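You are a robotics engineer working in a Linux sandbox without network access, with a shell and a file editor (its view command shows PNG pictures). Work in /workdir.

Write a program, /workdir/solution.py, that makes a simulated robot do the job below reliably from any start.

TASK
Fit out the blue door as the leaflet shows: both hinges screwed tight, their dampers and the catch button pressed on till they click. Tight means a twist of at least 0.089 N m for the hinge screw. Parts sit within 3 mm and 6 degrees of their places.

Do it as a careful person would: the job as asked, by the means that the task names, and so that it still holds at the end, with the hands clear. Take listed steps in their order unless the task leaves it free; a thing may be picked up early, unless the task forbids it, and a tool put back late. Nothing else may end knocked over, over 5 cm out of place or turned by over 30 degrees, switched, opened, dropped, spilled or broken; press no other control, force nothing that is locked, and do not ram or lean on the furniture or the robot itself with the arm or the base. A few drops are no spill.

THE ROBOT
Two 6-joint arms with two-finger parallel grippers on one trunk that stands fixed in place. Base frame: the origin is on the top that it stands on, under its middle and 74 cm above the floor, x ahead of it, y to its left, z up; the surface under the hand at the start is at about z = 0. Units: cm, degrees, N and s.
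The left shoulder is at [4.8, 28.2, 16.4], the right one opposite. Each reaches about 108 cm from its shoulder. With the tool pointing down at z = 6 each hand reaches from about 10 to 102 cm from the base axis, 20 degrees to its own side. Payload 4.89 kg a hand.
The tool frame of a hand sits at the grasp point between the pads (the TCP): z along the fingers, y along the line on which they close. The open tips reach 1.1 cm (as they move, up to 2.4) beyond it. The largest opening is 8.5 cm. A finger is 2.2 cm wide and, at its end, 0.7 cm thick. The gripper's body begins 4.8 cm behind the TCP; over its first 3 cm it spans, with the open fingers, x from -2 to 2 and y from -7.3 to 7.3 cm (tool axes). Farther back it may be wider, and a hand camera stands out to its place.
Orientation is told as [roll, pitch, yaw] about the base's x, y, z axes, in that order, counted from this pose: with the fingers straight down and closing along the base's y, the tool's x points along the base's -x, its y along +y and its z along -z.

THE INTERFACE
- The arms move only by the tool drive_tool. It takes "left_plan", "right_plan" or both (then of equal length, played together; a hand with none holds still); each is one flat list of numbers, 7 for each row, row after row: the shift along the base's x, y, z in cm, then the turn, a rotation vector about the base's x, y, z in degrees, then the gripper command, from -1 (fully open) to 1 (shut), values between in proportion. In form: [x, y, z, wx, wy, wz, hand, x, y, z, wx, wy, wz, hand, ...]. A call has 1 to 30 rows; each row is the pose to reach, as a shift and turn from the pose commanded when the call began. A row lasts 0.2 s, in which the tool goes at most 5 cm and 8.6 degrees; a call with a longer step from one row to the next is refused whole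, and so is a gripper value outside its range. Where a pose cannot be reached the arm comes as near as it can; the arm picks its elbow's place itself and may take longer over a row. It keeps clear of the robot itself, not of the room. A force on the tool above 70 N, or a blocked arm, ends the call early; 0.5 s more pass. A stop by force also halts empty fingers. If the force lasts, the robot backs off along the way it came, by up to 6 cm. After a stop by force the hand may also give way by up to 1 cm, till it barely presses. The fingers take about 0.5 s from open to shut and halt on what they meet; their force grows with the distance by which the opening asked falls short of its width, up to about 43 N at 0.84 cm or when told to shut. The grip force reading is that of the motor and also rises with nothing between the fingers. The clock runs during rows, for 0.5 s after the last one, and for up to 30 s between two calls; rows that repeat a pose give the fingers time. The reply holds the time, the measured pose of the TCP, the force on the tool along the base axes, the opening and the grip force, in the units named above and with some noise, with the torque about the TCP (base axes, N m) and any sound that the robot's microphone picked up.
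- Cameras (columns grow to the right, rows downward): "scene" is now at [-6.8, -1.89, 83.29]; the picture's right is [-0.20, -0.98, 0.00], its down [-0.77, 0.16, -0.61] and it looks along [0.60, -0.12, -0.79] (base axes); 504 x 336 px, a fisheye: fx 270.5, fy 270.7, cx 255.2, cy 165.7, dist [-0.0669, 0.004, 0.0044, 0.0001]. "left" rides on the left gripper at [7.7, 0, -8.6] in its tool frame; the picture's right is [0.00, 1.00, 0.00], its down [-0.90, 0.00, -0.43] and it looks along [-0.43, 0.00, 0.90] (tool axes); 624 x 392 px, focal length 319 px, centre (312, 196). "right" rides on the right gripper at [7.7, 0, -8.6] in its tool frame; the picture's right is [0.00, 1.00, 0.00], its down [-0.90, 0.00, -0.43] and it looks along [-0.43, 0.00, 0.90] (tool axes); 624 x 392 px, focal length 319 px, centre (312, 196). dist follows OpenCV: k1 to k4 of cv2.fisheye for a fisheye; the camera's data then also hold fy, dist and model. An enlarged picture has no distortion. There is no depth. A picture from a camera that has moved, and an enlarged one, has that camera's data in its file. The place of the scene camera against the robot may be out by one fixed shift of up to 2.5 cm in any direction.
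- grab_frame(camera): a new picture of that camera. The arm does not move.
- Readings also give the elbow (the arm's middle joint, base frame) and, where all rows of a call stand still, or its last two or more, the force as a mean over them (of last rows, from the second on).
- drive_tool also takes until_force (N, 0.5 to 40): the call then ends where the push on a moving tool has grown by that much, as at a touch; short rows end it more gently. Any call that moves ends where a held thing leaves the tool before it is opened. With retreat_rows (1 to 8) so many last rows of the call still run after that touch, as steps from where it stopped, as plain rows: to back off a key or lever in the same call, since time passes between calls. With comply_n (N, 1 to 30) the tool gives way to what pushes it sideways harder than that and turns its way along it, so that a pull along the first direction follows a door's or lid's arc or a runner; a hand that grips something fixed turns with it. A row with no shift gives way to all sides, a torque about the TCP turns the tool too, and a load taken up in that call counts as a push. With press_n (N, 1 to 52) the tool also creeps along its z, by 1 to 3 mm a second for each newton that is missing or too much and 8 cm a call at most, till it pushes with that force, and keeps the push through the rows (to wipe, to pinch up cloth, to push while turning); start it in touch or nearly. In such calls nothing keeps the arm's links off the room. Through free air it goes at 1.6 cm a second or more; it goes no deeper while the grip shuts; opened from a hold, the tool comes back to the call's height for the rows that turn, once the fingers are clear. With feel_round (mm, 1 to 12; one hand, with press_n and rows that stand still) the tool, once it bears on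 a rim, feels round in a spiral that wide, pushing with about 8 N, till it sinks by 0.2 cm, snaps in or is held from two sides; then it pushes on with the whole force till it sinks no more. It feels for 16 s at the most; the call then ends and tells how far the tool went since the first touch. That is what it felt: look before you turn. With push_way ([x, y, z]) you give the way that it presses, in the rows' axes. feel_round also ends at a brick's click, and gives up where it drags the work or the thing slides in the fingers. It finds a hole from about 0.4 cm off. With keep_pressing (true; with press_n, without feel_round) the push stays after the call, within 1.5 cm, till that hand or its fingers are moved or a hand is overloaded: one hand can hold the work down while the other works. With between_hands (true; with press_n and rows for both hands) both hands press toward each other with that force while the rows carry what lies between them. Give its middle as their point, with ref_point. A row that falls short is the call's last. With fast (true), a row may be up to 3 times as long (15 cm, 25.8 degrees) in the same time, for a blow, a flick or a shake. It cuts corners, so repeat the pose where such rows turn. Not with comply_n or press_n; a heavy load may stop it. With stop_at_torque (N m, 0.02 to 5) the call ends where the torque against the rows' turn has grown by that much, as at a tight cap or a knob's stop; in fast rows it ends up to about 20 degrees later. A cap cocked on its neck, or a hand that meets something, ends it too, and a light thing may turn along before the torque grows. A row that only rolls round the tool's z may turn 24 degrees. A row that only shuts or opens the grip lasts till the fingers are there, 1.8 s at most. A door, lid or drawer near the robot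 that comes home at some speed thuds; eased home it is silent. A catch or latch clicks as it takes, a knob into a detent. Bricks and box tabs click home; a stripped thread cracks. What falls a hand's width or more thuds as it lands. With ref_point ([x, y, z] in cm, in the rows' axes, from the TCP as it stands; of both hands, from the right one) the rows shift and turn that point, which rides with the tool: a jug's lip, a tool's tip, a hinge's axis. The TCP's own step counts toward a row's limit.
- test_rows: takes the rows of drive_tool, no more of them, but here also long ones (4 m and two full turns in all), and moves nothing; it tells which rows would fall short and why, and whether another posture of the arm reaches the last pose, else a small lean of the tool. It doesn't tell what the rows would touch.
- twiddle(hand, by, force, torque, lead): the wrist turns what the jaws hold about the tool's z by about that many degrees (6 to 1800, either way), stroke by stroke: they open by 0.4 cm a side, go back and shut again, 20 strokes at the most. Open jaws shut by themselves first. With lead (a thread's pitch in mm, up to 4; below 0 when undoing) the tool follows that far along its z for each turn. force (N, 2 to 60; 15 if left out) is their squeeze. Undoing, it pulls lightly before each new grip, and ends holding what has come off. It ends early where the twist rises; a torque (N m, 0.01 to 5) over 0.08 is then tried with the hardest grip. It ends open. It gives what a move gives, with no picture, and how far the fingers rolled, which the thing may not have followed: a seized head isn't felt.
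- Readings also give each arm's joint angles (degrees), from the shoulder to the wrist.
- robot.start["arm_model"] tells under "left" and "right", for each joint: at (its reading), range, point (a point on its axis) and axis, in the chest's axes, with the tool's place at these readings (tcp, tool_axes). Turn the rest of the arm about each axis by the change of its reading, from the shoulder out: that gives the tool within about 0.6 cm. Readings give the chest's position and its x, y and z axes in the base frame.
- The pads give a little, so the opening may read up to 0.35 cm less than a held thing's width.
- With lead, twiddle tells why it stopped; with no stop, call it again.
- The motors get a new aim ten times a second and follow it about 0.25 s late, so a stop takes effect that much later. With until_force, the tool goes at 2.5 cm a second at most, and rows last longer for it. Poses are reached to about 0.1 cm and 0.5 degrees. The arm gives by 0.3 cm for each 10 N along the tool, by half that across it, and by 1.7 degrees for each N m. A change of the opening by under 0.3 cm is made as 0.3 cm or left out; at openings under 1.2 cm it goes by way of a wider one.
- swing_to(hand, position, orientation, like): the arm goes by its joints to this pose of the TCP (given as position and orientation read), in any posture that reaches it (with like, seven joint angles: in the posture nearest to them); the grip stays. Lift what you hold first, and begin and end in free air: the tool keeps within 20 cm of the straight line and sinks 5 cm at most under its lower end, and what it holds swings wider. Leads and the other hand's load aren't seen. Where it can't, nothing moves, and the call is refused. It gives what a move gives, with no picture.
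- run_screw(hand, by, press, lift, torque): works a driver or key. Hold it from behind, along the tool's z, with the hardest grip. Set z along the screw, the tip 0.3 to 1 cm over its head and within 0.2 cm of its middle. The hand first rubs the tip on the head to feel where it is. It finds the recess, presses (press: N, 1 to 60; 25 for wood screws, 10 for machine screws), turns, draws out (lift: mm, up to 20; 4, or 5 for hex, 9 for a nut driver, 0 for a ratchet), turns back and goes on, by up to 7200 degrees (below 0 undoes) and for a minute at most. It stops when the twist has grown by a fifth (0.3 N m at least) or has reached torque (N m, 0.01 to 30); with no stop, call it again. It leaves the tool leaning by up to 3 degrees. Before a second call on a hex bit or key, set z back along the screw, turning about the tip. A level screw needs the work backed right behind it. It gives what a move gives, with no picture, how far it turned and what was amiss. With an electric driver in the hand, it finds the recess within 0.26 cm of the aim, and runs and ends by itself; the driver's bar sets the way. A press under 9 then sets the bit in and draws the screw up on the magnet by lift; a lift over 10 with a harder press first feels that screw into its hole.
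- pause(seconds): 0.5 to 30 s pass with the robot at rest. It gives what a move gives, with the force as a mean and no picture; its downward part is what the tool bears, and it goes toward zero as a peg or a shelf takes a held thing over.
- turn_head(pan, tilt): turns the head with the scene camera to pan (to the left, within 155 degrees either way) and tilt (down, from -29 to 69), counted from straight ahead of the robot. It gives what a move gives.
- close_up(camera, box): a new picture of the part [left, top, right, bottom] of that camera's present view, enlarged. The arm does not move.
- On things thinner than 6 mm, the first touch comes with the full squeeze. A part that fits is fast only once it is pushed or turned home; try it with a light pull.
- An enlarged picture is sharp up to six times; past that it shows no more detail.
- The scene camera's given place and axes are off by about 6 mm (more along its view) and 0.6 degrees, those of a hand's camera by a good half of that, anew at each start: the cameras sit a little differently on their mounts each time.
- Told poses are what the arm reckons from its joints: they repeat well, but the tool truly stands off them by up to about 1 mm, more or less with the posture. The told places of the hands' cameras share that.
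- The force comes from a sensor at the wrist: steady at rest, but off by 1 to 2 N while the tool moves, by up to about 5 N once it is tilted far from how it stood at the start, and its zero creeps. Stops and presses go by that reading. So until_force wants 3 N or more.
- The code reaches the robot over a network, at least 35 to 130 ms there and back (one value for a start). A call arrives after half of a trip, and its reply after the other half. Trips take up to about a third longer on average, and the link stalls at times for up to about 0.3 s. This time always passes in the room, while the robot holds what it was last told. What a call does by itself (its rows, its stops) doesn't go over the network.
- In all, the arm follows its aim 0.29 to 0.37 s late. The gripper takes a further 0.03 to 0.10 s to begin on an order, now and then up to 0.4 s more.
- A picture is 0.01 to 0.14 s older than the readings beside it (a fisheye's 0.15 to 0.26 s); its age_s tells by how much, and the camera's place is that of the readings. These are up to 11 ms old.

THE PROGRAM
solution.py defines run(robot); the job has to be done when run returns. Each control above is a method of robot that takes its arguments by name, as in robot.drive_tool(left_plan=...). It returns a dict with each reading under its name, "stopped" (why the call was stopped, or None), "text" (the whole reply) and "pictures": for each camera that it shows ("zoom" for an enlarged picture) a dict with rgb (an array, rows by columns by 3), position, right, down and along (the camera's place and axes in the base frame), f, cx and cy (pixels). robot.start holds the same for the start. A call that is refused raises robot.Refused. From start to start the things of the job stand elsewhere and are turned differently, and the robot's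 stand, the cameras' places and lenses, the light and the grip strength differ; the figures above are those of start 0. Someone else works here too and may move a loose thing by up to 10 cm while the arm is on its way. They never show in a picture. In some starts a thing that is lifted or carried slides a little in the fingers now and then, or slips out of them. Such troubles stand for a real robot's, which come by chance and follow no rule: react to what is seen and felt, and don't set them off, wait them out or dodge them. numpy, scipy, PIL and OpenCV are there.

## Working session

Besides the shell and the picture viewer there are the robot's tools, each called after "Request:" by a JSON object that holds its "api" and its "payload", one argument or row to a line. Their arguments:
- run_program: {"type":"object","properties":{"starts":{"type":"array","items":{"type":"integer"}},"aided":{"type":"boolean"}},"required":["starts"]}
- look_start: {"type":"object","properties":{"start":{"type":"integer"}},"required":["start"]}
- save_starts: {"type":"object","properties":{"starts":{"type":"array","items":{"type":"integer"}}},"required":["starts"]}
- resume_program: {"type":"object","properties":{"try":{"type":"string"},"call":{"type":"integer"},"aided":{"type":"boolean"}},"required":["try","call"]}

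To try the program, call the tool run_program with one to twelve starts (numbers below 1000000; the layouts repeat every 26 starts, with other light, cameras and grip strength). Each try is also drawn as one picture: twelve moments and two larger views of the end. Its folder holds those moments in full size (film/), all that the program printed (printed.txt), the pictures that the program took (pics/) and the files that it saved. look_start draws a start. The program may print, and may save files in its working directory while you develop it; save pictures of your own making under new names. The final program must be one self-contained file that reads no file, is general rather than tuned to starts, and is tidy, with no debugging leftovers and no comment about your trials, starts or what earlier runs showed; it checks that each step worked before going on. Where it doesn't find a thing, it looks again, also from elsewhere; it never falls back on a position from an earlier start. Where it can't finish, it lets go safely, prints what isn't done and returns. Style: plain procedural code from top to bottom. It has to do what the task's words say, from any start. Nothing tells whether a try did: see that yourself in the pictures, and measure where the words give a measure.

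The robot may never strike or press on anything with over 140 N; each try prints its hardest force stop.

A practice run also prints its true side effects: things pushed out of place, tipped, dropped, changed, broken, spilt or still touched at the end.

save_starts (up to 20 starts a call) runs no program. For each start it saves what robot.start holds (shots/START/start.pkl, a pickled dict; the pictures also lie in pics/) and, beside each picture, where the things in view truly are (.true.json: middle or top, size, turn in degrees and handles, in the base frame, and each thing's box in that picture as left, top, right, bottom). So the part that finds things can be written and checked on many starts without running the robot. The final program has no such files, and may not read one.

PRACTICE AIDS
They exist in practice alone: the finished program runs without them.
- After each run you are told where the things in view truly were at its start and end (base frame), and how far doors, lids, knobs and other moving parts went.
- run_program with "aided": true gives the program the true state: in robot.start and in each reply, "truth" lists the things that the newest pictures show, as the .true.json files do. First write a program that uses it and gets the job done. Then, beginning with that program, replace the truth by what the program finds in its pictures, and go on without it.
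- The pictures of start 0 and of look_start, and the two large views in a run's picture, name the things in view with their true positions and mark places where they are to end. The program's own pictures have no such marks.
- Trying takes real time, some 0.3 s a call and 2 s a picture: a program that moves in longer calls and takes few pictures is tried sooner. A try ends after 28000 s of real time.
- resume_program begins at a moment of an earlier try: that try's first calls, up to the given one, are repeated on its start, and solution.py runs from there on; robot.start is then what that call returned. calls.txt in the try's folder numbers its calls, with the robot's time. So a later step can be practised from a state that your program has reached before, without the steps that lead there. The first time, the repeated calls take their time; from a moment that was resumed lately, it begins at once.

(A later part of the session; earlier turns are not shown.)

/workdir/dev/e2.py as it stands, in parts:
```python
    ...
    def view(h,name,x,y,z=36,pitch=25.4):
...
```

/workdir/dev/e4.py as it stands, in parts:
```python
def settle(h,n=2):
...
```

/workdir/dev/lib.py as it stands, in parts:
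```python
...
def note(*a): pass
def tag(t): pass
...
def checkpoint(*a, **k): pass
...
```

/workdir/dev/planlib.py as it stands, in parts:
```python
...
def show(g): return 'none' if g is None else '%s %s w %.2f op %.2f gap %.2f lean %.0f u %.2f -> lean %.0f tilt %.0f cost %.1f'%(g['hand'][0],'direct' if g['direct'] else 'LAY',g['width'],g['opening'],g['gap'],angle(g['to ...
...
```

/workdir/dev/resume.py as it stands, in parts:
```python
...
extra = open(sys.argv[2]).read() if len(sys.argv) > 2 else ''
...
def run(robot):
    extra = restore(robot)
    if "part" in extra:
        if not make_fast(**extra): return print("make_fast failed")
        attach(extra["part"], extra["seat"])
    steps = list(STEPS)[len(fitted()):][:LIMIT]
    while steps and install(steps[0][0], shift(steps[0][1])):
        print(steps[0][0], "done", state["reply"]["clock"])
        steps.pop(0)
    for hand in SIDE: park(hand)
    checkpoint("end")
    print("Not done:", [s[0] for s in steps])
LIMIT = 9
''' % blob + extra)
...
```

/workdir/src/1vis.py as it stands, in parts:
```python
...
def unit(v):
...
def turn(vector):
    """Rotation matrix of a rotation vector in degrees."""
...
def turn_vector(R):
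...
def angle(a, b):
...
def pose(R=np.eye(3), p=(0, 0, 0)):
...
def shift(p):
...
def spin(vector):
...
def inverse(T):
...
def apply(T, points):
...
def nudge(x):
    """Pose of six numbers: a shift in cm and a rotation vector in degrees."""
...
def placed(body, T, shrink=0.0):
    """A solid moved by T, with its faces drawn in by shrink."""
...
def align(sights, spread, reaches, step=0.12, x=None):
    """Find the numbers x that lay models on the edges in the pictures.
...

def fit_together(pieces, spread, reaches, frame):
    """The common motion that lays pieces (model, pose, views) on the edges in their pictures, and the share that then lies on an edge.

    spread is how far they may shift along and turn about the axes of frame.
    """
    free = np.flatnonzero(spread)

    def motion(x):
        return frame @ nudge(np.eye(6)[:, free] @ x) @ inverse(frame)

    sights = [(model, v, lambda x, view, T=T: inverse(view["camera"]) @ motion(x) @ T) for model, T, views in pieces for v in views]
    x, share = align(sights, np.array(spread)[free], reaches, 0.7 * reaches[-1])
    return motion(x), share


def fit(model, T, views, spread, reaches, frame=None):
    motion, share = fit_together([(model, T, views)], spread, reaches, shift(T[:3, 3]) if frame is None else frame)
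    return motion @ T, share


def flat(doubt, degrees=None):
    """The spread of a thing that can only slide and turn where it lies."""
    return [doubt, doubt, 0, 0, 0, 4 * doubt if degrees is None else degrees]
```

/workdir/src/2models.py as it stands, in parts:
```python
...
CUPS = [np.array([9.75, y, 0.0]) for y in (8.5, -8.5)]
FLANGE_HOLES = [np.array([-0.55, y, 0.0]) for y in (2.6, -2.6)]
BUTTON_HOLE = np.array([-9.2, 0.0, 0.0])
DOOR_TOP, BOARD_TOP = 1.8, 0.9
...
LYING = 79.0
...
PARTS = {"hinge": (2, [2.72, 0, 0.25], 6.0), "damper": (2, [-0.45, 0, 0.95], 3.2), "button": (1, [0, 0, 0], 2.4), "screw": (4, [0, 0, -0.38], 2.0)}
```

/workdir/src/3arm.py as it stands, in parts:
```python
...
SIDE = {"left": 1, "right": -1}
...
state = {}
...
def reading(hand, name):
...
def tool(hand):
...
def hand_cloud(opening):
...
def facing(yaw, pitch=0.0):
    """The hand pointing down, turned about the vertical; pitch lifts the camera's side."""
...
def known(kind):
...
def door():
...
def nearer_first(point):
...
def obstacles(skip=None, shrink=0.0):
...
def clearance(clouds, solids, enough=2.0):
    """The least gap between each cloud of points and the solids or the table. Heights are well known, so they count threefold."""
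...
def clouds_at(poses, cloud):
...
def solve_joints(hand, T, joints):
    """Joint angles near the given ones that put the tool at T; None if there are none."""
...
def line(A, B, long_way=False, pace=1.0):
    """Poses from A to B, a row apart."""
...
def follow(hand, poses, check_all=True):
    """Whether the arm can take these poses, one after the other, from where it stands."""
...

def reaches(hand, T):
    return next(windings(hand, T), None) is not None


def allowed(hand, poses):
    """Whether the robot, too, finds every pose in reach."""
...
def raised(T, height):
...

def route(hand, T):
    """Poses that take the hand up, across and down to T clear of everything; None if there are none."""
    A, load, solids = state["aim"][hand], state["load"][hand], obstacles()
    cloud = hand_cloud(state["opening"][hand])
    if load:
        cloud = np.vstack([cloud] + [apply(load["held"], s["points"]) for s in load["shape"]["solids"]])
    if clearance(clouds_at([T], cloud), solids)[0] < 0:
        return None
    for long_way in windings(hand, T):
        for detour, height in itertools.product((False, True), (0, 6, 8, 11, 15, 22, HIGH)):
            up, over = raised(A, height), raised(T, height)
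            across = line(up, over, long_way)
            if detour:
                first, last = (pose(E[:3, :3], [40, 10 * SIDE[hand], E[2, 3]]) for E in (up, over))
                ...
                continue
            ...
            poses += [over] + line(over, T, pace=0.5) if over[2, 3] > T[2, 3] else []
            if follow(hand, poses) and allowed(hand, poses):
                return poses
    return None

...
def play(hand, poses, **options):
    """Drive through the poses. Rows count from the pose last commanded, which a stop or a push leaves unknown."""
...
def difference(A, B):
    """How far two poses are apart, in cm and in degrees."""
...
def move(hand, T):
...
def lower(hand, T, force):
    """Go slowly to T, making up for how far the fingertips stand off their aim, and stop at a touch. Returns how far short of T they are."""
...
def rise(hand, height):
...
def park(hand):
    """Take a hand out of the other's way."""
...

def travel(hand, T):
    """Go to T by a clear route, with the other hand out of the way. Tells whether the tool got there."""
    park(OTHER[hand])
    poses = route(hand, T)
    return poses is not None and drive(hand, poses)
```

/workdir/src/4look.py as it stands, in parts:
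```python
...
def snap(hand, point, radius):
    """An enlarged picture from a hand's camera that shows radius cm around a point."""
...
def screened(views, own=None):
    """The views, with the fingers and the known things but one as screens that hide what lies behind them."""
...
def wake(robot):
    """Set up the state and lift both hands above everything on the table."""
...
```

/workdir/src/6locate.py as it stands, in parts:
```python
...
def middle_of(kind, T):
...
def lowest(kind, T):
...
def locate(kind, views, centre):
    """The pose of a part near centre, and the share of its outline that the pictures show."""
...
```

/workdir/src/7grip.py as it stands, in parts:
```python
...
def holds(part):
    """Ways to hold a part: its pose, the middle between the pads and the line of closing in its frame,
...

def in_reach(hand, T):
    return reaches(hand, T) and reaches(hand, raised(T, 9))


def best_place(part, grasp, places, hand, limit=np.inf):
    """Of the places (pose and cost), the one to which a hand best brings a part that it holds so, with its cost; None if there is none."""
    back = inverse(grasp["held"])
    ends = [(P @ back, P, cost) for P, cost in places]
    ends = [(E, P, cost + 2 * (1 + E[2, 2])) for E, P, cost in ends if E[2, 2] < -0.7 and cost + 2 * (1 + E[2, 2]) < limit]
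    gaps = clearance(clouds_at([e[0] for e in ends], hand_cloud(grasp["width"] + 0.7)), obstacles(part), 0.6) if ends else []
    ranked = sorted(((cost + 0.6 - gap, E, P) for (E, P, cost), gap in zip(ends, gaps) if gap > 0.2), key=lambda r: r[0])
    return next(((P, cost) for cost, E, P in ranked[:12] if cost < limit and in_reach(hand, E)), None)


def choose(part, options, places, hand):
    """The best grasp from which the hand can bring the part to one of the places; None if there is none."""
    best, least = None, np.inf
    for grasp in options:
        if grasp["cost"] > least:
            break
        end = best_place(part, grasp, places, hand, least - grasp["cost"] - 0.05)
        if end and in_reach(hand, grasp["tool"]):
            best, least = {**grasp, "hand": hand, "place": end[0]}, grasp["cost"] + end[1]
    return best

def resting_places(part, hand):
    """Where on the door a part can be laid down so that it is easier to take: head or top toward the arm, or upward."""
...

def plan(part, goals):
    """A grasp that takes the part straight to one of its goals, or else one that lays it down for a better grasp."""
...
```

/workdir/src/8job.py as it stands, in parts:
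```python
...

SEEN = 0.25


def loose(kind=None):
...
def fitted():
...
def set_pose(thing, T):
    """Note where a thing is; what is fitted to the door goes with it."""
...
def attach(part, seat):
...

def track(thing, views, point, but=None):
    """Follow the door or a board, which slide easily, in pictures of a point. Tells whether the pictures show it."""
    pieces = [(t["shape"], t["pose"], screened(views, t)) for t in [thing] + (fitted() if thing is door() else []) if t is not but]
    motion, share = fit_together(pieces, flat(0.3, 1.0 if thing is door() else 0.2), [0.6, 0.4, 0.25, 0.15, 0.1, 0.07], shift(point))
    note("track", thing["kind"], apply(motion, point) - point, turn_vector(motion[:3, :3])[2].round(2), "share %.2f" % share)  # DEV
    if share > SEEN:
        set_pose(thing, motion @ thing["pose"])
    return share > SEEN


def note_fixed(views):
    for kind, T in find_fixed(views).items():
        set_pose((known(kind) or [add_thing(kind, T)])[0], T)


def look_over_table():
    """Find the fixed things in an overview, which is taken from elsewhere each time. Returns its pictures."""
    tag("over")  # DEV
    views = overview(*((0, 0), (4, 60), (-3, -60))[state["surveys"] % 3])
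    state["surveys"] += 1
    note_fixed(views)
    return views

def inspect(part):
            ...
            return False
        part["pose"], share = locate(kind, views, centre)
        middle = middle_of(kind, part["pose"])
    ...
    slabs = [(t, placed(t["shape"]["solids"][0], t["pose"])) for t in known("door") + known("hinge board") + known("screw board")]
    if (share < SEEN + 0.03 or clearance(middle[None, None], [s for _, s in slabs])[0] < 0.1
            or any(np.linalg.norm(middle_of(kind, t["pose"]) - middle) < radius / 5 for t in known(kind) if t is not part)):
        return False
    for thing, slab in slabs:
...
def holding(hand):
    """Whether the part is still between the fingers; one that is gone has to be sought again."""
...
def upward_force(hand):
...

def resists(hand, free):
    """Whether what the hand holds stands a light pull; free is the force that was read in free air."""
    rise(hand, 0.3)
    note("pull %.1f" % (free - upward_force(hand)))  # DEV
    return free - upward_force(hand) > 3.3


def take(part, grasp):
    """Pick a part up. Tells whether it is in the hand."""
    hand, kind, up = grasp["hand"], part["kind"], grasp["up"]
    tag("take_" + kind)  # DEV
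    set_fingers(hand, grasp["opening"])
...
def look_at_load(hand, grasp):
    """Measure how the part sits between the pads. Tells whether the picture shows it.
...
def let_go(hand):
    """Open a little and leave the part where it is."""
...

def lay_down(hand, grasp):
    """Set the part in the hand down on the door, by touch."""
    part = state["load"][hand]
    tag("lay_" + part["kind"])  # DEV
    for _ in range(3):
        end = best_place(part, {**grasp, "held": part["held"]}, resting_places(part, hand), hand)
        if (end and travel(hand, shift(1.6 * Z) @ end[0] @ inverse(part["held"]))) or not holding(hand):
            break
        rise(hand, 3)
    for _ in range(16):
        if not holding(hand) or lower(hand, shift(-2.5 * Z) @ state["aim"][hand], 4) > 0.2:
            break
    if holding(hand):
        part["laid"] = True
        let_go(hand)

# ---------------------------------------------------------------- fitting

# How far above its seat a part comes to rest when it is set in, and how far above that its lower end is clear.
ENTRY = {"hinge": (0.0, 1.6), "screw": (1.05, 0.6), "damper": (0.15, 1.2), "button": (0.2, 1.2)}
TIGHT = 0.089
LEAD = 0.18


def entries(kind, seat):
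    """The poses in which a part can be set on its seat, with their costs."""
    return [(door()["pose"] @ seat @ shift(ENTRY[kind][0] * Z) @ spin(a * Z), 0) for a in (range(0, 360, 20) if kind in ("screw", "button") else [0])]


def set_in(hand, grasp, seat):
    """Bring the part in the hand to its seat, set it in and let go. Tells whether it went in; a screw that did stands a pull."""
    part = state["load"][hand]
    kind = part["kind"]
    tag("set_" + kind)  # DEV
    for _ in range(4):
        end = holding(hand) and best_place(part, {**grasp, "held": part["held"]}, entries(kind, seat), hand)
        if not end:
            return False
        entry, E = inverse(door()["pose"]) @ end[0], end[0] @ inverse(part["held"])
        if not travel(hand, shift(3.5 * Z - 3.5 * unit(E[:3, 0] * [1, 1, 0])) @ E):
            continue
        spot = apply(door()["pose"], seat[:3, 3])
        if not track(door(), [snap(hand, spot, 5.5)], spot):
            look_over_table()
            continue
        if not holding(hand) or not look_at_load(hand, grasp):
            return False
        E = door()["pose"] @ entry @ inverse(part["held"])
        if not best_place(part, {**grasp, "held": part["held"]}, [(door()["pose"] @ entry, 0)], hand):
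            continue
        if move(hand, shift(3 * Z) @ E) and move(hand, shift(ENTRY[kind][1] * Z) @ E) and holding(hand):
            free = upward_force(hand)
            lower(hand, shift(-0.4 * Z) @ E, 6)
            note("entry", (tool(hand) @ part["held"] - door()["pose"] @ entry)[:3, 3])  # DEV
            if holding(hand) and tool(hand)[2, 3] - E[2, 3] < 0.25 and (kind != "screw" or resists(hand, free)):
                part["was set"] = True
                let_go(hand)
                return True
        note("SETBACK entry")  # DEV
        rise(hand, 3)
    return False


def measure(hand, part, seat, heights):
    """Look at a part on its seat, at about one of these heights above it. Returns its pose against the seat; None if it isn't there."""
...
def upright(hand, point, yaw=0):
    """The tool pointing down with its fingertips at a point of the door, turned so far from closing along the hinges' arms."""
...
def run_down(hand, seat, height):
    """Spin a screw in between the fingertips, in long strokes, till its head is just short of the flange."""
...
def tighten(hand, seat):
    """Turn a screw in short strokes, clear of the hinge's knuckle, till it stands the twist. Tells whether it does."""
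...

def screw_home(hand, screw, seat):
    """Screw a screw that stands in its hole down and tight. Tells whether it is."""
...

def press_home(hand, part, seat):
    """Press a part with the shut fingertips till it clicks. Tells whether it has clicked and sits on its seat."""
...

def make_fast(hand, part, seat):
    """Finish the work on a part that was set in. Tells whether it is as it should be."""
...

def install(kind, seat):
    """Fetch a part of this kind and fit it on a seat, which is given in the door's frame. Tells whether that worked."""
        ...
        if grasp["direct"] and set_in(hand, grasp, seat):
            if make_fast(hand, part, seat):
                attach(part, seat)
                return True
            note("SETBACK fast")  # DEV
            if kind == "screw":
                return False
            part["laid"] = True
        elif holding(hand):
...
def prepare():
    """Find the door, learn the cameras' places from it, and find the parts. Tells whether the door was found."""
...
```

```bash
cd /workdir; python3 - <<'EOF'
s=open('src/1vis.py').read()
a=s.index('def fit_together'); b=s.index('def flat(')
s=s[:a]+'''def fit(model, T, views, spread, reaches, frame=None):
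    """The pose near T that lays a model on the edges in the views, and the share that then lies on an edge.

    spread is how far it may shift along and turn about the axes of frame.
    """
    free, frame = np.flatnonzero(spread), shift(T[:3, 3]) if frame is None else frame

    def moved(x):
        return frame @ nudge(np.eye(6)[:, free] @ x) @ inverse(frame) @ T

    x, share = align([(model, v, lambda x, view: inverse(view["camera"]) @ moved(x)) for v in views], np.array(spread)[free], reaches, 0.7 * reaches[-1])
    return moved(x), share


'''+s[b:]
open('src/1vis.py','w').write(s)

s=open('src/7grip.py').read()
a=s.index('def best_place'); b=s.index('def choose')
s=s[:a]+'''def best_place(part, grasp, places, hand, limit=np.inf):
    """Of the places, the one to which a hand best brings a part that it holds so, with its cost; None if there is none.

    A place is a cost and the poses that the part is to go through there.
    """
    back = inverse(grasp["held"])
    ends = [(cost + 2 * (1 + (poses[0] @ back)[2, 2]), poses) for cost, poses in places if (poses[0] @ back)[2, 2] < -0.7]
    ends = [(cost, poses) for cost, poses in ends if cost < limit]
    if not ends:
        return None
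    cloud = apply(back, hand_cloud(grasp["width"] + 0.7))
    gaps = clearance(clouds_at(np.concatenate([poses for _, poses in ends]), cloud), obstacles(part), 0.6).reshape(len(ends), -1).min(1)
    ranked = sorted(((cost + 0.6 - gap, poses) for (cost, poses), gap in zip(ends, gaps) if gap > 0.2), key=lambda r: r[0])
    return next(((cost, poses) for cost, poses in ranked[:12] if cost < limit and in_reach(hand, [P @ back for P in poses])), None)


'''+s[b:]
s=s.replace('''def in_reach(hand, T):
    return reaches(hand, T) and reaches(hand, raised(T, 9))
''','''def in_reach(hand, poses):
    """Whether the hand can come down to the first of these poses and go on through the others."""
    above = raised(poses[0], 9)
    return any(follow(hand, line(state["aim"][hand], above, long_way, 2.0) + [T, T], False)
               for long_way in windings(hand, above) for T in poses[:1]) if len(poses) == 1 else any(
        all(follow(hand, line(state["aim"][hand], above, long_way, 2.0) + [T, T], False) for T in poses) for long_way in windings(hand, above))
''')
a=s.index('def in_reach'); b=s.index('def best_place')
s=s[:a]+'''def in_reach(hand, poses):
    """Whether the hand can come down to the first of these poses and go on through the others."""
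    above = raised(poses[0], 9)
    return any(all(follow(hand, line(state["aim"][hand], above, long_way, 2.0) + [T], False) for T in poses) for long_way in windings(hand, above))


'''+s[b:]
s=s.replace('''        if end and in_reach(hand, grasp["tool"]):
            best, least = {**grasp, "hand": hand, "place": end[0]}, grasp["cost"] + end[1]''','''        if end and in_reach(hand, [grasp["tool"]]):
            best, least = {**grasp, "hand": hand}, grasp["cost"] + end[0]''')
a=s.index('def resting_places'); b=s.index('def plan')
s=s[:a]+'''def free_spot(part, hand):
    """A point of the door where there is room to lay a part down."""
    others = [middle_of(t["kind"], t["pose"]) for t in state["things"] if t["kind"] in PARTS and t is not part]
    return max((apply(door()["pose"], [-4.5, y * SIDE[hand], 0]) for y in (6, -6, 10)), key=lambda p: min([np.linalg.norm(p - q) for q in others] + [7]))


def resting_places(part, hand):
    """How a part can be laid down on the door so that it is easier to take: head or top toward the arm, or upward."""
    kind, spot = part["kind"], free_spot(part, hand)
    tilts = {"screw": {0: 0, LYING: 1, 100: 3, 120: 5}, "button": {0: 0, 90: 2, 105: 4}, "damper": {0: 0, 90: 2, -90: 2}, "hinge": {17: 0}}[kind]
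    ways = [(turn(tilt * (Y if kind == "hinge" else -X)), cost) for tilt, cost in tilts.items()] + [(holds(part)[0][0][:3, :3], 8)]
    places = []
    for (R, cost), yaw in itertools.product(ways, range(0, 360, 20)):
        R = turn(yaw * Z) @ R
        T = pose(R, spot - R @ PARTS[kind][1])
        astray = np.linalg.norm(R[:2, 2]) - R[:2, 2] @ (turn(75 * SIDE[hand] * Z) @ X)[:2]
        places.append((cost + 2 * astray, [shift((DOOR_TOP - lowest(kind, T)) * Z) @ T]))
    return places


'''+s[b:]
open('src/7grip.py','w').write(s)

s=open('src/3arm.py').read()
s=s.replace('''def reaches(hand, T):
    return next(windings(hand, T), None) is not None


''','')
s=s.replace('''def route(hand, T):
    """Poses that take the hand up, across and down to T clear of everything; None if there are none."""''','''def route(hand, T, then=None):
    """Poses that take the hand up, across and down to T clear of everything, so that it can go on to then; None if there are none."""''')
s=s.replace("if follow(hand, poses) and allowed(hand, poses):","if follow(hand, poses) and (then is None or follow(hand, poses + [then], False)) and allowed(hand, poses):")
s=s.replace('''def travel(hand, T):''','''def travel(hand, T, then=None):''').replace('''    poses = route(hand, T)
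    return poses is not None''','''    poses = route(hand, T, then)
    return poses is not None''')
open('src/3arm.py','w').write(s)

s=open('src/8job.py').read()
a=s.index('def track('); b=s.index('def note_fixed')
s=s[:a]+'''def track(thing, views, point, but=None):
    """Follow the door or a board, which slide easily, in pictures of a point. Tells whether the pictures show it.

    The parts on the door help, and each hinge may have turned in its cup.
    """
    things = [thing] + [t for t in fitted() if thing is door() and t is not but]

    def moved(x, i):
        return shift(point) @ nudge([*x[:2], 0, 0, 0, x[2]]) @ shift(-point) @ things[i]["pose"] @ spin(x[3 + i] * Z)

    sights = [(t["shape"], v, lambda x, view, i=i: inverse(view["camera"]) @ moved(x, i)) for i, t in enumerate(things) for v in screened(views, t)]
    spread = [0.3, 0.3, 1.0 if thing is door() else 0.2] + [1.5 if t["kind"] == "hinge" else 0.01 for t in things]
    x, share = align(sights, spread, [0.6, 0.4, 0.25, 0.15, 0.1, 0.07], 0.05)
    if share > SEEN:
        for i, part in enumerate(things[1:]):
            part["seat"] = part["seat"] @ spin(x[4 + i] * Z)
        set_pose(thing, moved(x, 0))
    note("track", thing["kind"], x[:3], [round(float(turn_vector(t["seat"][:3, :3])[2]), 2) for t in things if t["kind"] == "hinge"], "share %.2f" % share)  # DEV
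    return share > SEEN


'''+s[b:]
s=s.replace('''    if (share < SEEN + 0.03 or clearance(middle[None, None], [s for _, s in slabs])[0] < 0.1
            or any(np.linalg.norm(middle_of(kind, t["pose"]) - middle) < radius / 5 for t in known(kind) if t is not part)):
        return False''','''    others = [placed(s, t["pose"]) for t in loose() + fitted() if t is not part for s in t["shape"]["solids"]]
    if share < SEEN + 0.03 or clearance(middle[None, None], [s for _, s in slabs] + others)[0] < 0.1:
        return False''')
s=s.replace('''        part["pose"], share = locate(kind, views, centre)''','''        part["pose"], share = locate(kind, views, centre)''')
a=s.index('def resists'); b=s.index('def take')
s=s[:a]+'''def resists(hand, free):
    """Whether what the hand holds stands a light pull; free is the force that was read in free air."""
    here = shift((upward_force(hand) - free) / STIFFNESS * Z) @ state["aim"][hand]
    play(hand, [shift(0.22 * Z) @ here] * 3)
    pull = free - upward_force(hand)
    note("pull %.1f" % pull)  # DEV
    play(hand, [shift(0.1 * Z) @ here] + [here] * 2)
    return pull > 3.3


'''+s[b:]
a=s.index('def lay_down'); b=s.index('# ---------------------------------------------------------------- fitting')
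s=s[:a]+'''def lay_down(hand, grasp):
    """Set the part in the hand down on the door, by touch."""
    part = state["load"][hand]
    tag("lay_" + part["kind"])  # DEV
    for attempt in range(4):
        end = attempt < 2 and best_place(part, {**grasp, "held": part["held"]}, resting_places(part, hand), hand)
        above = shift(1.6 * Z) @ end[1][0] @ inverse(part["held"]) if end else pose(facing(0), free_spot(part, hand) + 9 * Z)
        if travel(hand, above) or not holding(hand):
            break
        rise(hand, 3)
    for _ in range(16):
        if not holding(hand) or lower(hand, shift(-2.5 * Z) @ state["aim"][hand], 4) > 0.2:
            break
    if holding(hand):
        part["laid"] = True
        let_go(hand)

'''+s[b:]
a=s.index('def entries'); b=s.index('def measure')
s=s[:a]+'''def entries(kind, seat):
    """The places from which a part can be set on its seat. A screw is then turned a little, to start its thread."""
    P = door()["pose"] @ seat @ shift(ENTRY[kind][0] * Z)
    return [(0, [P @ spin((a - b) * Z) for b in ((0, STARTING_TURN / 2, STARTING_TURN) if kind == "screw" else [0])])
            for a in (range(0, 360, 20) if kind in ("screw", "button") else [0])]


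def start_thread(hand, free):
    """Turn the screw that the hand has set on its hole, with a light push. Tells whether the thread has caught."""
    held = state["load"][hand]["held"]
    axis = shift((state["aim"][hand] @ held)[:3, 3])
    play(hand, [shift(-0.17 * Z) @ axis @ spin(-a * Z) @ inverse(axis) @ state["aim"][hand] for a in np.clip(np.arange(-14, STARTING_TURN + 21, 7), 0, STARTING_TURN)])
    return holding(hand) and resists(hand, free)


def set_in(hand, grasp, seat):
    """Bring the part in the hand to its seat, set it in and let go. Tells whether it went in."""
    part = state["load"][hand]
    kind = part["kind"]
    tag("set_" + kind)  # DEV
    for _ in range(4):
        end = holding(hand) and best_place(part, {**grasp, "held": part["held"]}, entries(kind, seat), hand)
        if not end:
            return False
        way, E = [inverse(door()["pose"]) @ P for P in end[1]], end[1][0] @ inverse(part["held"])
        if not travel(hand, shift(3.5 * Z - 3.5 * unit(E[:3, 0] * [1, 1, 0])) @ E, end[1][-1] @ inverse(part["held"])):
            continue
        spot = apply(door()["pose"], seat[:3, 3])
        if not track(door(), [snap(hand, spot, 5.5)], spot):
            look_over_table()
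            continue
        if not holding(hand) or not look_at_load(hand, grasp):
            return False
        if not best_place(part, {**grasp, "held": part["held"]}, [(0, [door()["pose"] @ P for P in way])], hand):
            continue
        E = door()["pose"] @ way[0] @ inverse(part["held"])
        if move(hand, shift(3 * Z) @ E) and move(hand, shift(ENTRY[kind][1] * Z) @ E) and holding(hand):
            free = upward_force(hand)
            lower(hand, shift(-0.4 * Z) @ E, 6)
            note("entry", (tool(hand) @ part["held"] - door()["pose"] @ way[0])[:3, 3])  # DEV
            if holding(hand) and tool(hand)[2, 3] - E[2, 3] < 0.25 and (kind != "screw" or start_thread(hand, free)):
                part["was set"] = True
                let_go(hand)
                return True
        note("SETBACK entry")  # DEV
        rise(hand, 3)
    return False


'''+s[b:]
s=s.replace("LEAD = 0.18\n","LEAD = 0.18\nSTARTING_TURN = 40\n").replace("SEEN = 0.25\n","SEEN = 0.25\nSTIFFNESS = 33.0\n")
a=s.index('def screw_home'); b=s.index('def press_home')
s=s[:a]+'''def screw_home(seat):
    """Screw the screw that stands in this hole down and tight. Tells whether it is."""
    screw = min(known("screw"), key=lambda s: np.linalg.norm(s["pose"] - door()["pose"] @ seat @ inverse(seat) @ s["pose"]) if False else np.linalg.norm((s["pose"] - door()["pose"] @ seat)[:2, 3]))
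    for attempt in range(6):
        checkpoint("home")  # DEV
        hand = nearer_first(screw["pose"][:3, 3])[attempt > 3]
        off = measure(hand, screw, seat, np.arange(0, 1.2, 0.15))
        if off is None:
            continue
        attach(screw, seat @ shift(off[2, 3] * Z))
        if off[2, 3] > 0.25:
            run_down(hand, seat, off[2, 3])
        elif tighten(hand, seat):
            attach(screw, seat)
            return True
    return False


'''.replace('np.linalg.norm(s["pose"] - door()["pose"] @ seat @ inverse(seat) @ s["pose"]) if False else ','')+s[b:]
a=s.index('def make_fast'); b=s.index('def install')
s=s[:a]+'''def settle(hand, part, seat):
    """Check a hinge that was set in, or press a damper or the button home. Tells whether the part is as it should be."""
    if part["kind"] == "screw":
        return True
    checkpoint("fast", hand=hand, part=part, seat=seat)  # DEV
    if part["kind"] == "hinge":
        off = measure(hand, part, seat, [0])
        return off is not None and off[2, 3] < 0.25 and difference(off, np.eye(4))[1] < 2
    return press_home(hand, part, seat)


'''+s[b:]
s=s.replace('''            if make_fast(hand, part, seat):
                attach(part, seat)
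                return True
            note("SETBACK fast")  # DEV
            if kind == "screw":
                return False
''','''            if settle(hand, part, seat):
                attach(part, seat @ shift(ENTRY[kind][0] * Z) if kind == "screw" else seat)
                return True
            note("SETBACK fast")  # DEV
''')
a=s.index('STEPS = ')
s=s[:a]+'''def do_step(kind, place):
    """Fit a part, or tighten a screw, at a place on the door. Tells whether that worked."""
    if kind == "tightening":
        return screw_home(shift(place))
    if kind == "damper":
        hinge = min(known("hinge"), key=lambda h: np.linalg.norm(h["seat"][:3, 3] - place))
        return install(kind, hinge["seat"] @ shift(DAMPER_SEAT))
    return install(kind, shift(place))


DAMPER_SEAT = [4.5, 0, 0.88]
HOLES = [cup + hole + 0.21 * Z for cup in CUPS for hole in FLANGE_HOLES]
STEPS = ([("hinge", cup) for cup in CUPS] + [("screw", hole) for hole in HOLES] + [("tightening", hole) for hole in HOLES]
         + [("damper", cup) for cup in CUPS] + [("button", BUTTON_HOLE)])


def run(robot):
    steps = list(STEPS)
    wake(robot)
    if prepare():
        while steps and do_step(*steps[0]):
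            print(steps[0][0], "done", state["reply"]["clock"])  # DEV
            steps.pop(0)
            state["step"] = len(STEPS) - len(steps)  # DEV
    for hand in SIDE:
        park(hand)
    checkpoint("end")  # DEV
    print("Not done: " + ", ".join(kind for kind, _ in steps) if steps else "The door is fitted out.")
'''
open('src/8job.py','w').write(s)

s=open('dev/resume.py').read()
s=s.replace('''        if not make_fast(**extra): return print("make_fast failed")
        attach(extra["part"], extra["seat"])
    steps = list(STEPS)[len(fitted()):][:LIMIT]
    while steps and install(steps[0][0], shift(steps[0][1])):
        print(steps[0][0], "done", state["reply"]["clock"])
        steps.pop(0)''','''        if settle(**extra):
            attach(extra["part"], extra["seat"]); state["step"] = state.get("step", 0) + 1
    steps = list(STEPS)[state.get("step", len(fitted())):][:LIMIT]
    while steps and do_step(*steps[0]):
        print(steps[0][0], "done", state["reply"]["clock"])
        steps.pop(0); state["step"] = state.get("step", 0) + 1''').replace("LIMIT = 9","LIMIT = 13")
open('dev/resume.py','w').write(s)
EOF
grep -n "reaches(" src/*.py; cat dev/t_plan.py dev/planlib.py
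```

```text
from planlib import *
for l in (range(int(sys.argv[1]),26,2) if len(sys.argv)==2 else map(int,sys.argv[1:])):
    D,parts=scene(l); r=RUNS[l]
    n=dict.fromkeys(PARTS,0)
    for kind in ('hinge','screw','damper','button'):
      for i,p in parts.items():
        if p['kind']!=kind: continue
        j=n[kind]; n[kind]+=1
        if kind=='hinge': seat=shift(CUPS[j]); goals=[D@seat]
        if kind=='screw': seat=shift(CUPS[j//2]+FLANGE_HOLES[j%2]+.21*Z); goals=[D@seat@shift(1.05*Z)@spin(a*Z) for a in range(0,360,20)]
        if kind=='damper': seat=shift(CUPS[j]+[4.5,0,.88]); goals=[D@seat@shift(.15*Z)]
        if kind=='button': seat=shift(BUTTON_HOLE); goals=[D@seat@shift(.4*Z)@spin(a*Z) for a in range(0,360,20)]
        t0=time.time(); out=[]
        if kind=='screw':
            vs=loadall(r+'/v*_%s%d.pkl'%(kind,i))
            for t in state['things']:
                if t['kind'] in ('door','screw board','hinge board') and clearance(middle_of(kind,p['pose'])[None,None],[placed(t['shape']['solids'][0],t['pose'])],4)[0]<4:
                    for v in vs: v['hand']='right'
                    state['load']=dict.fromkeys(SIDE)
                    T,sh=fit(t['shape'],t['pose'],screened(vs,t),flat(.3,.2),[.5,.35,.2,.12,.08],shift(p['pose'][:3,3]))
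                    d=(inverse(t['pose'])@T)[:2,3]
                    if np.abs(d).max()>.15: out.append('%s moved %s share %.2f'%(t['kind'],d.round(2),sh))
                    t['pose']=T
        for _ in range(4):
            g=plan(p,[(P,0) for P in goals]); out.append(show(g))
            if g is None or g['direct']: break
            P=g['place']
            if kind=='screw' and angle(P[:3,2],Z)>85 and angle(P[:3,2],Z)<150:
                P=pose(turn((LYING-angle(P[:3,2],Z))*unit(np.cross(Z,P[:3,2])))@P[:3,:3],[*P[:2,3],2.23])
            p['pose']=P
        p['pose']=D@seat
        print('%2d/%d %s'%(l,i,kind),' || '.join(out),'%.1fs'%(time.time()-t0),flush=True)
from lib import *
F=pickle.load(open('/workdir/data/tmp/fixed.pkl','rb')); L={k:pickle.load(open('/workdir/data/tmp/loc_%s.pkl'%k,'rb')) for k in PARTS}
s=pickle.load(open('/workdir/shots/0/start.pkl','rb'))
class R: start=s
state.update(robot=R,reply=dict(s),things=[],failed=[],aim={},resting={},offset=dict.fromkeys(SIDE,np.zeros(3)))
for h in SIDE:
    J=solve_joints(h,rest_pose(h),reading(h,'joint angles')); state['reply'][h+'_joint angles']=J; state['aim'][h]=rest_pose(h); state['resting'][h]=np.vstack(arm_lines(h,J))
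def show(g): return 'none' if g is None else '%s %s w %.2f op %.2f gap %.2f lean %.0f u %.2f -> lean %.0f tilt %.0f cost %.1f'%(g['hand'][0],'direct' if g['direct'] else 'LAY',g['width'],g['opening'],g['gap'],angle(g['tool'][:3,2],-Z),g['contact'][0],angle((g['place']@inverse(g['held']))[:3,2],-Z),angle(g['place'][:3,2],Z),g['cost'])
def scene(l):
    r=RUNS[l]; state['things']=[]
    for k,T in F[r].items(): add_thing(k,T)
    parts={}
    for k in PARTS:
        for (rr,i),(T,sh) in L[k].items():
            if rr==r and sh>.25: parts[i]=add_thing(k,T)
    return F[r]['door'],parts
def topview(c,rad,extra=()):
    S=200/rad; im=np.full((400,400,3),255,np.uint8)
    def px(p): return np.int32(np.c_[200-(p[:,1]-c[1])*S,200-(p[:,0]-c[0])*S])
    for t in state['things']:
        for s in t['shape']['solids']:
            cv2.polylines(im,[cv2.convexHull(px(apply(t['pose'],s['points'])))],True,(0,0,255) if t['kind'] in PARTS else (200,100,0))
    for e in extra:
        for u in px(e): cv2.circle(im,tuple(map(int,u)),1,(0,150,0))
    return im
```

```bash
cd /workdir/dev; python3 - <<'EOF'
s=open('planlib.py').read()
a=s.index('def show'); b=s.index('def scene')
s=s[:a]+'''def show(g): return 'none' if g is None else '%s %s w%.2f gap %.2f lean %.0f>%.0f tilt %.0f'%(g['hand'][0],'dir' if g['direct'] else 'LAY',g['width'],g['gap'],angle(g['tool'][:3,2],-Z),angle((g['place']@inverse(g['held']))[:3,2],-Z),angle(g['place'][:3,2],Z))
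'''+s[b:]
open('planlib.py','w').write(s)
s=open('t_plan.py').read()
s=s.replace("g=plan(p,[(P,0) for P in goals]); out.append(show(g))","g=plan(p,entries(kind,seat))\n            if g: g['place']=best_place(p,g,entries(kind,seat) if g['direct'] else resting_places(p,g['hand']),g['hand'])[1][0]\n            out.append(show(g))")
s=s.replace("        p['pose']=D@seat\n        print('%2d/%d %s'%(l,i,kind),' || '.join(out),'%.1fs'%(time.time()-t0),flush=True)","""        attach(p,seat@shift(1.05*Z*(kind=='screw')))
        if len(out)>1 or 'none' in out or time.time()-t0>8: print('%2d/%d %s'%(l,i,kind),' || '.join(out),'%.0fs'%(time.time()-t0),flush=True)
      if kind=='screw':
        for hole in HOLES:
            h=nearer_first(apply(D,hole))[0]; T=upright(h,hole+.3*Z); scr=min(known('screw'),key=lambda s:np.linalg.norm(s['pose'][:3,3]-apply(D,hole)))
            J=reading(h,'joint angles')
            for P in line(state['aim'][h],T): J=solve_joints(h,P,J)
            y0=-SIDE[h]*J[6]
            poses=[T@spin(-(y0+a)*Z) for a in range(-120,121,20)]
            gap=clearance(clouds_at(poses,hand_cloud(1.5)),obstacles(scr)).min()
            ok=[in_reach(h,[P]) for P in poses]
            if gap<.15 or not all(ok) or not in_reach(h,[upright(h,hole,a) for a in (0,35,-35)]): print(l,'hole',hole,h,'gap',gap.round(2),np.int8(ok))
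    for top in [c+[3.9,0,2.78] for c in CUPS]+[BUTTON_HOLE+Z]:
        print(l,'press',top,[in_reach(h,[upright(h,top)]) for h in SIDE]) if not all(in_reach(h,[upright(h,top)]) for h in SIDE) else 0""")
s=s.replace("if np.abs(d).max()>.15: out.append('%s moved %s share %.2f'%(t['kind'],d.round(2),sh))","")
open('t_plan.py','w').write(s)
EOF
(OMP_NUM_THREADS=1 python3 t_plan.py 0 > /tmp/p0.txt 2>&1 &  OMP_NUM_THREADS=1 python3 t_plan.py 1 > /tmp/p1.txt 2>&1; wait); cat /tmp/p0.txt /tmp/p1.txt | sort -n | cut -c1-170 | head -120
```

```text
Still running in the background as job /tmp/bash_jobs.1000/8c07db942c41 (pid 7341).
```

```bash
cd /workdir; ls /tmp/bash_jobs.1000/8c07db942c41; cat /tmp/bash_jobs.1000/8c07db942c41/rc 2>/dev/null; echo ---; head -c 5000 /tmp/p0.txt; echo ---; head -c 5000 /tmp/p1.txt; ps aux | grep t_plan | head; wc -l src/*.py
```

```text
pid
stderr
stdout
waiter
---
 0/3 screw r dir w0.88 gap 0.33 lean 60>19 tilt 0 8s
 0/8 screw r LAY w0.88 gap 0.57 lean 0>0 tilt 79 || r dir w0.88 gap 0.41 lean 60>19 tilt 0 12s
 0/5 damper l LAY w3.90 gap 0.60 lean 0>25 tilt 0 || l dir w2.30 gap 0.60 lean 0>0 tilt 0 2s
 0/7 button r dir w2.00 gap 0.60 lean 0>0 tilt 0 10s
 2/5 screw r dir w0.88 gap 0.29 lean 50>29 tilt 0 9s
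 2/6 screw r LAY w0.88 gap 0.48 lean 0>0 tilt 79 || r dir w0.88 gap 0.41 lean 60>19 tilt 0 13s
 2/7 screw r LAY w0.88 gap 0.57 lean 0>0 tilt 79 || r dir w0.88 gap 0.41 lean 60>19 tilt 0 10s
 2/3 damper l LAY w3.90 gap 0.48 lean 40>40 tilt 90 || l LAY w3.90 gap 0.60 lean 55>35 tilt 0 || l dir w2.30 gap 0.60 lean 0>0 tilt 0 2s
 2/8 button r dir w2.00 gap 0.60 lean 0>0 tilt 0 9s
 4/4 screw r dir w0.88 gap 0.29 lean 50>29 tilt 0 9s
 4/7 screw r LAY w1.70 gap 0.48 lean 0>0 tilt 79 || r dir w0.88 gap 0.41 lean 60>19 tilt 0 7s
 4/8 button r dir w2.00 gap 0.60 lean 0>0 tilt 0 16s
 6/0 hinge l LAY w1.80 gap 0.60 lean 21>28 tilt 17 || l dir w1.40 gap 0.60 lean 0>17 tilt 0 11s
 6/4 screw r LAY w0.49 gap 0.27 lean 40>20 tilt 120 || r dir w0.88 gap 0.33 lean 60>19 tilt 0 13s
 6/6 screw r LAY w0.88 gap 0.57 lean 0>0 tilt 79 || r dir w0.88 gap 0.41 lean 60>19 tilt 0 10s
 8/0 hinge l LAY w1.80 gap 0.60 lean 35>43 tilt 17 || l dir w1.40 gap 0.60 lean 0>17 tilt 0 17s
 8/4 screw r LAY w0.88 gap 0.57 lean 0>0 tilt 79 || r dir w0.88 gap 0.41 lean 60>19 tilt 0 8s
 8/6 screw r LAY w1.70 gap 0.48 lean 0>0 tilt 79 || r dir w0.88 gap 0.41 lean 60>19 tilt 0 8s
 8/7 screw r LAY w0.88 gap 0.57 lean 0>0 tilt 79 || r dir w0.88 gap 0.41 lean 60>19 tilt 0 10s
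 8/8 button r dir w2.00 gap 0.60 lean 1>0 tilt 0 13s
10/2 screw r LAY w0.88 gap 0.57 lean 0>0 tilt 79 || r dir w0.88 gap 0.41 lean 60>19 tilt 0 14s
10/5 screw r LAY w0.88 gap 0.57 lean 0>0 tilt 79 || r dir w0.88 gap 0.41 lean 60>19 tilt 0 13s
10/6 screw r LAY w0.88 gap 0.57 lean 0>0 tilt 79 || r dir w0.88 gap 0.41 lean 60>19 tilt 0 10s
10/7 screw r LAY w0.88 gap 0.33 lean 0>0 tilt 79 || r dir w0.88 gap 0.41 lean 60>19 tilt 0 7s
10/8 button r dir w2.00 gap 0.60 lean 0>1 tilt 0 10s
12/6 screw r LAY w0.88 gap 0.57 lean 0>0 tilt 79 || r dir w0.88 gap 0.41 lean 60>19 tilt 0 11s
12/3 damper l LAY w3.90 gap 0.60 lean 0>26 tilt 0 || l dir w2.30 gap 0.60 lean 0>0 tilt 0 1s
14/4 screw r LAY w0.88 gap 0.57 lean 0>0 tilt 79 || r dir w0.88 gap 0.41 lean 60>19 tilt 0 13s
14/7 screw r LAY w0.88 gap 0.57 lean 0>0 tilt 79 || r dir w0.88 gap 0.41 lean 60>19 tilt 0 12s
14/8 button r dir w2.00 gap 0.60 lean 1>0 tilt 0 8s
16/2 screw r LAY w1.27 gap 0.45 lean 15>29 tilt 100 || r dir w0.88 gap 0.33 lean 60>19 tilt 0 7s
16/7 screw r LAY w0.88 gap 0.57 lean 0>0 tilt 79 || r dir w0.88 gap 0.41 lean 60>19 tilt 0 10s
16/8 button r dir w2.00 gap 0.60 lean 0>0 tilt 0 11s
18/0 hinge l LAY w1.40 gap 0.60 lean 30>33 tilt 17 || l dir w1.40 gap 0.60 lean 0>17 tilt 0 8s
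18/5 screw r LAY w1.70 gap 0.47 lean 0>0 tilt 79 || r dir w0.88 gap 0.41 lean 60>19 tilt 0 9s
18/6 screw r LAY w1.70 gap 0.48 lean 0>0 tilt 79 || r dir w0.88 gap 0.41 lean 60>19 tilt 0 8s
18/8 button r dir w2.00 gap 0.60 lean 0>0 tilt 0 11s
20/2 screw r LAY w0.49 gap 0.60 lean 50>10 tilt 120 || r dir w0.88 gap 0.33 lean 60>19 tilt 0 23s
20/5 screw r LAY w1.69 gap 0.25 lean 0>0 tilt 79 || r dir w0.88 gap 0.41 lean 60>19 tilt 0 8s
20/6 screw r LAY w0.88 gap 0.57 lean 0>0 tilt 79 || r dir w0.88 gap 0.41 lean 60>19 tilt 0 11s
20/8 button r dir w2.00 gap 0.60 lean 1>1 tilt 0 11s
22/5 screw r dir w0.88 gap 0.30 lean 55>24 tilt 0 11s
---
 1/0 hinge l LAY w1.40 gap 0.60 lean 21>29 tilt 17 || l dir w1.40 gap 0.60 lean 0>17 tilt 0 6s
 1/2 screw r dir w0.88 gap 0.22 lean 50>29 tilt 0 10s
 1/3 screw r dir w0.88 gap 0.60 lean 3>4 tilt 0 10s
 1/4 screw r dir w0.88 gap 0.28 lean 45>34 tilt 0 9s
 1/8 button r dir w2.00 gap 0.60 lean 0>0 tilt 0 12s
 3/5 screw r LAY w0.88 gap 0.57 lean 0>0 tilt 79 || r dir w0.88 gap 0.41 lean 60>19 tilt 0 12s
 3/6 screw r LAY w0.88 gap 0.16 lean 0>0 tilt 79 || r dir w0.88 gap 0.41 lean 60>19 tilt 0 7s
 3/4 damper l LAY w3.90 gap 0.60 lean 0>26 tilt 0 || l dir w2.30 gap 0.60 lean 0>0 tilt 0 3s
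 3/8 button r dir w2.00 gap 0.60 lean 10>10 tilt 0 10s
 5/6 screw r LAY w1.45 gap 0.48 lean 0>0 tilt 79 || r dir w0.88 gap 0.41 lean 60>19 tilt 0 6s
 5/8 button r dir w2.00 gap 0.60 lean 0>0 tilt 0 9s
 7/4 screw r dir w0.88 gap 0.30 lean 55>24 tilt 0 8s
 7/5 screw r LAY w1.70 gap 0.20 lean 0>0 tilt 79 || r dir w0.88 gap 0.41 lean 60>19 tilt 0 7s
 7/6 screw r LAY w0.88 gap 0.52 lean 0>0 tilt 79 || r dir w0.88 gap 0.41 lean 60>19 tilt 0 10s
 7/8 button r dir w2.00 gap 0.60 lean 1>1 tilt 0 9s
 9/7 screw r LAY w0.49 gap 0.25 lean 60>1 tilt 120 || r dir w0.88 gap 0.33 lean 60>19 tilt 0 16s
 9/8 screw r LAY w1.70 gap 0.48 lean 0>0 tilt 79 || r dir w0.88 gap 0.41 lean 60>19 tilt 0 7s
 9/9 screw r LAY w0.88 gap 0.57 lean 0>0 tilt 79 || r dir w0.88 gap 0.41 lean 60>19 tilt 0 9s
 9/10 button r dir w2.00 gap 0.60 lean 0>1 tilt 0 9s
11/5 screw r dir w0.88 gap 0.30 lean 55>24 tilt 0 9s
11/6 screw r LAY w0.88 gap 0.57 lean 0>0 tilt 79 || r dir w0.88 gap 0.41 lean 60>19 tilt 0 12s
11/8 button r dir w2.00 gap 0.60 lean 1>0 tilt 0 12s
13/1 screw r LAY w0.88 gap 0.57 lean 0>0 tilt 79 || r LAY w0.88 gap 0.60 lean 0>0 tilt 79 || r LAY w0.88 gap 0.60 lean 0>0 tilt 79 || r LAY w0.88 gap 0.60 lean 0>0 tilt 79 23s
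13/5 screw r LAY w0.88 gap 0.57 lean 0>0 tilt 79 || r dir w0.88 gap 0.41 lean 60>19 tilt 0 8s
13/6 screw r LAY w0.88 gap 0.57 lean 0>0 tilt 79 || r dir w0.88 gap 0.41 lean 60>19 tilt 0 8s
13/7 screw r LAY w0.88 gap 0.57 lean 0>0 tilt 79 || r dir w0.88 gap 0.41 lean 60>19 tilt 0 11s
13/8 button r dir w2.00 gap 0.60 lean 1>0 tilt 0 10s
15/8 button r dir w2.00 gap 0.60 lean 0>1 tilt 0 15s
17/2 screw r LAY w1.70 gap 0.48 lean 0>0 tilt 79 || r dir w0.88 gap 0.41 lean 60>19 tilt 0 7s
17/5 screw r LAY w1.70 gap 0.48 lean 0>0 tilt 79 || r dir w0.88 gap 0.41 lean 60>19 tilt 0 8s
17/6 screw r dir w0.88 gap 0.30 lean 55>24 tilt 0 8s
17/4 damper l LAY w3.90 gap 0.60 lean 0>24 tilt 0 || l dir w2.30 gap 0.60 lean 0>0 tilt 0 3s
17/8 button r dir w2.00 gap 0.60 lean 1>2 tilt 0 9s
19/2 screw r LAY w0.88 gap 0.57 lean 0>0 tilt 79 || r dir w0.88 gap 0.41 lean 60>19 tilt 0 8s
19/5 screw r LAY w0.88 gap 0.27 lean 0>0 tilt 79 || r dir w0.88 gap 0.41 lean 60>19 tilt 0 8s
19/6 screw r LAY w1.70 gap 0.48 lean 0>0 tilt 79 || r dir w0.88 gap 0.41 lean 60>19 tilt 0 6s
19/7 screw r LAY w0.88 gap 0.57 lean 0>0 tilt 79 || r dir w0.88 gap 0.41 lean 60>19 tilt 0 10s
19/8 button r dir w2.00 gap 0.60 lean 0>0 tilt 0 8s
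21/0 hinge l LAY w1.40 gap 0.60 lean 21>29 tilt 17 || l dir w1.40 gap 0.60 lean 0>17 tilt 0 6s
21/2 screw r LAY w1.38 gap 0.48 lean 0>0 tilt 79 || r dir w0.88 gap 0.41 lean 60>19 tilt 0 9s
21/4 screw r LAY w0.49 gap 0.60 lean 45>15 tilt 120 || r dir w0.88 gap 0.33 lean 60>19 tilt 0 14s
23/2 screw r LAY w0.88 gap 0.57 lean 0>0 tilt 79 || r dir w0.88 gap 0.41 lean 60>19 tilt 0 11s
23/3 screw r LAY w1.70 gap 0.48 lean 0>0 tilt 79 || r dir w0.88 gap 0.41 lean 60>19 tilt 0 8s
23/7 screw r LAY w1.70 gap 0.37 lean 0>0 tilt 79 || r dir w0.88 gap 0.41 lean 60>19 tilt 0 8s
23/5 damper l LAY w3.90 gap 0.60 lean 0>26 tilt 0 || l dir w2.30 gap 0.60 lean 0>0 tilt 0 2s
23/8 button r dir w2.00 gap 0.60 lean 0>0 tilt 0 11s
25/4 screw r dir w0.88 gap 0.30 lean 55>24 tilt 0 8s
25/5 screw r LAY w1.70 gap 0.37 lean 0>0 tilt 79 || r dir w0.88 gap 0.41 lean 60>19 tilt 0 8s
agent     7371  0.0  0.0   4320  2612 ?        S    16:01   0:00 grep t_plan
  264 src/1vis.py
   47 src/2models.py
  329 src/3arm.py
  108 src/4look.py
  132 src/5find.py
   65 src/6locate.py
  134 src/7grip.py
  470 src/8job.py
 1549 total
```

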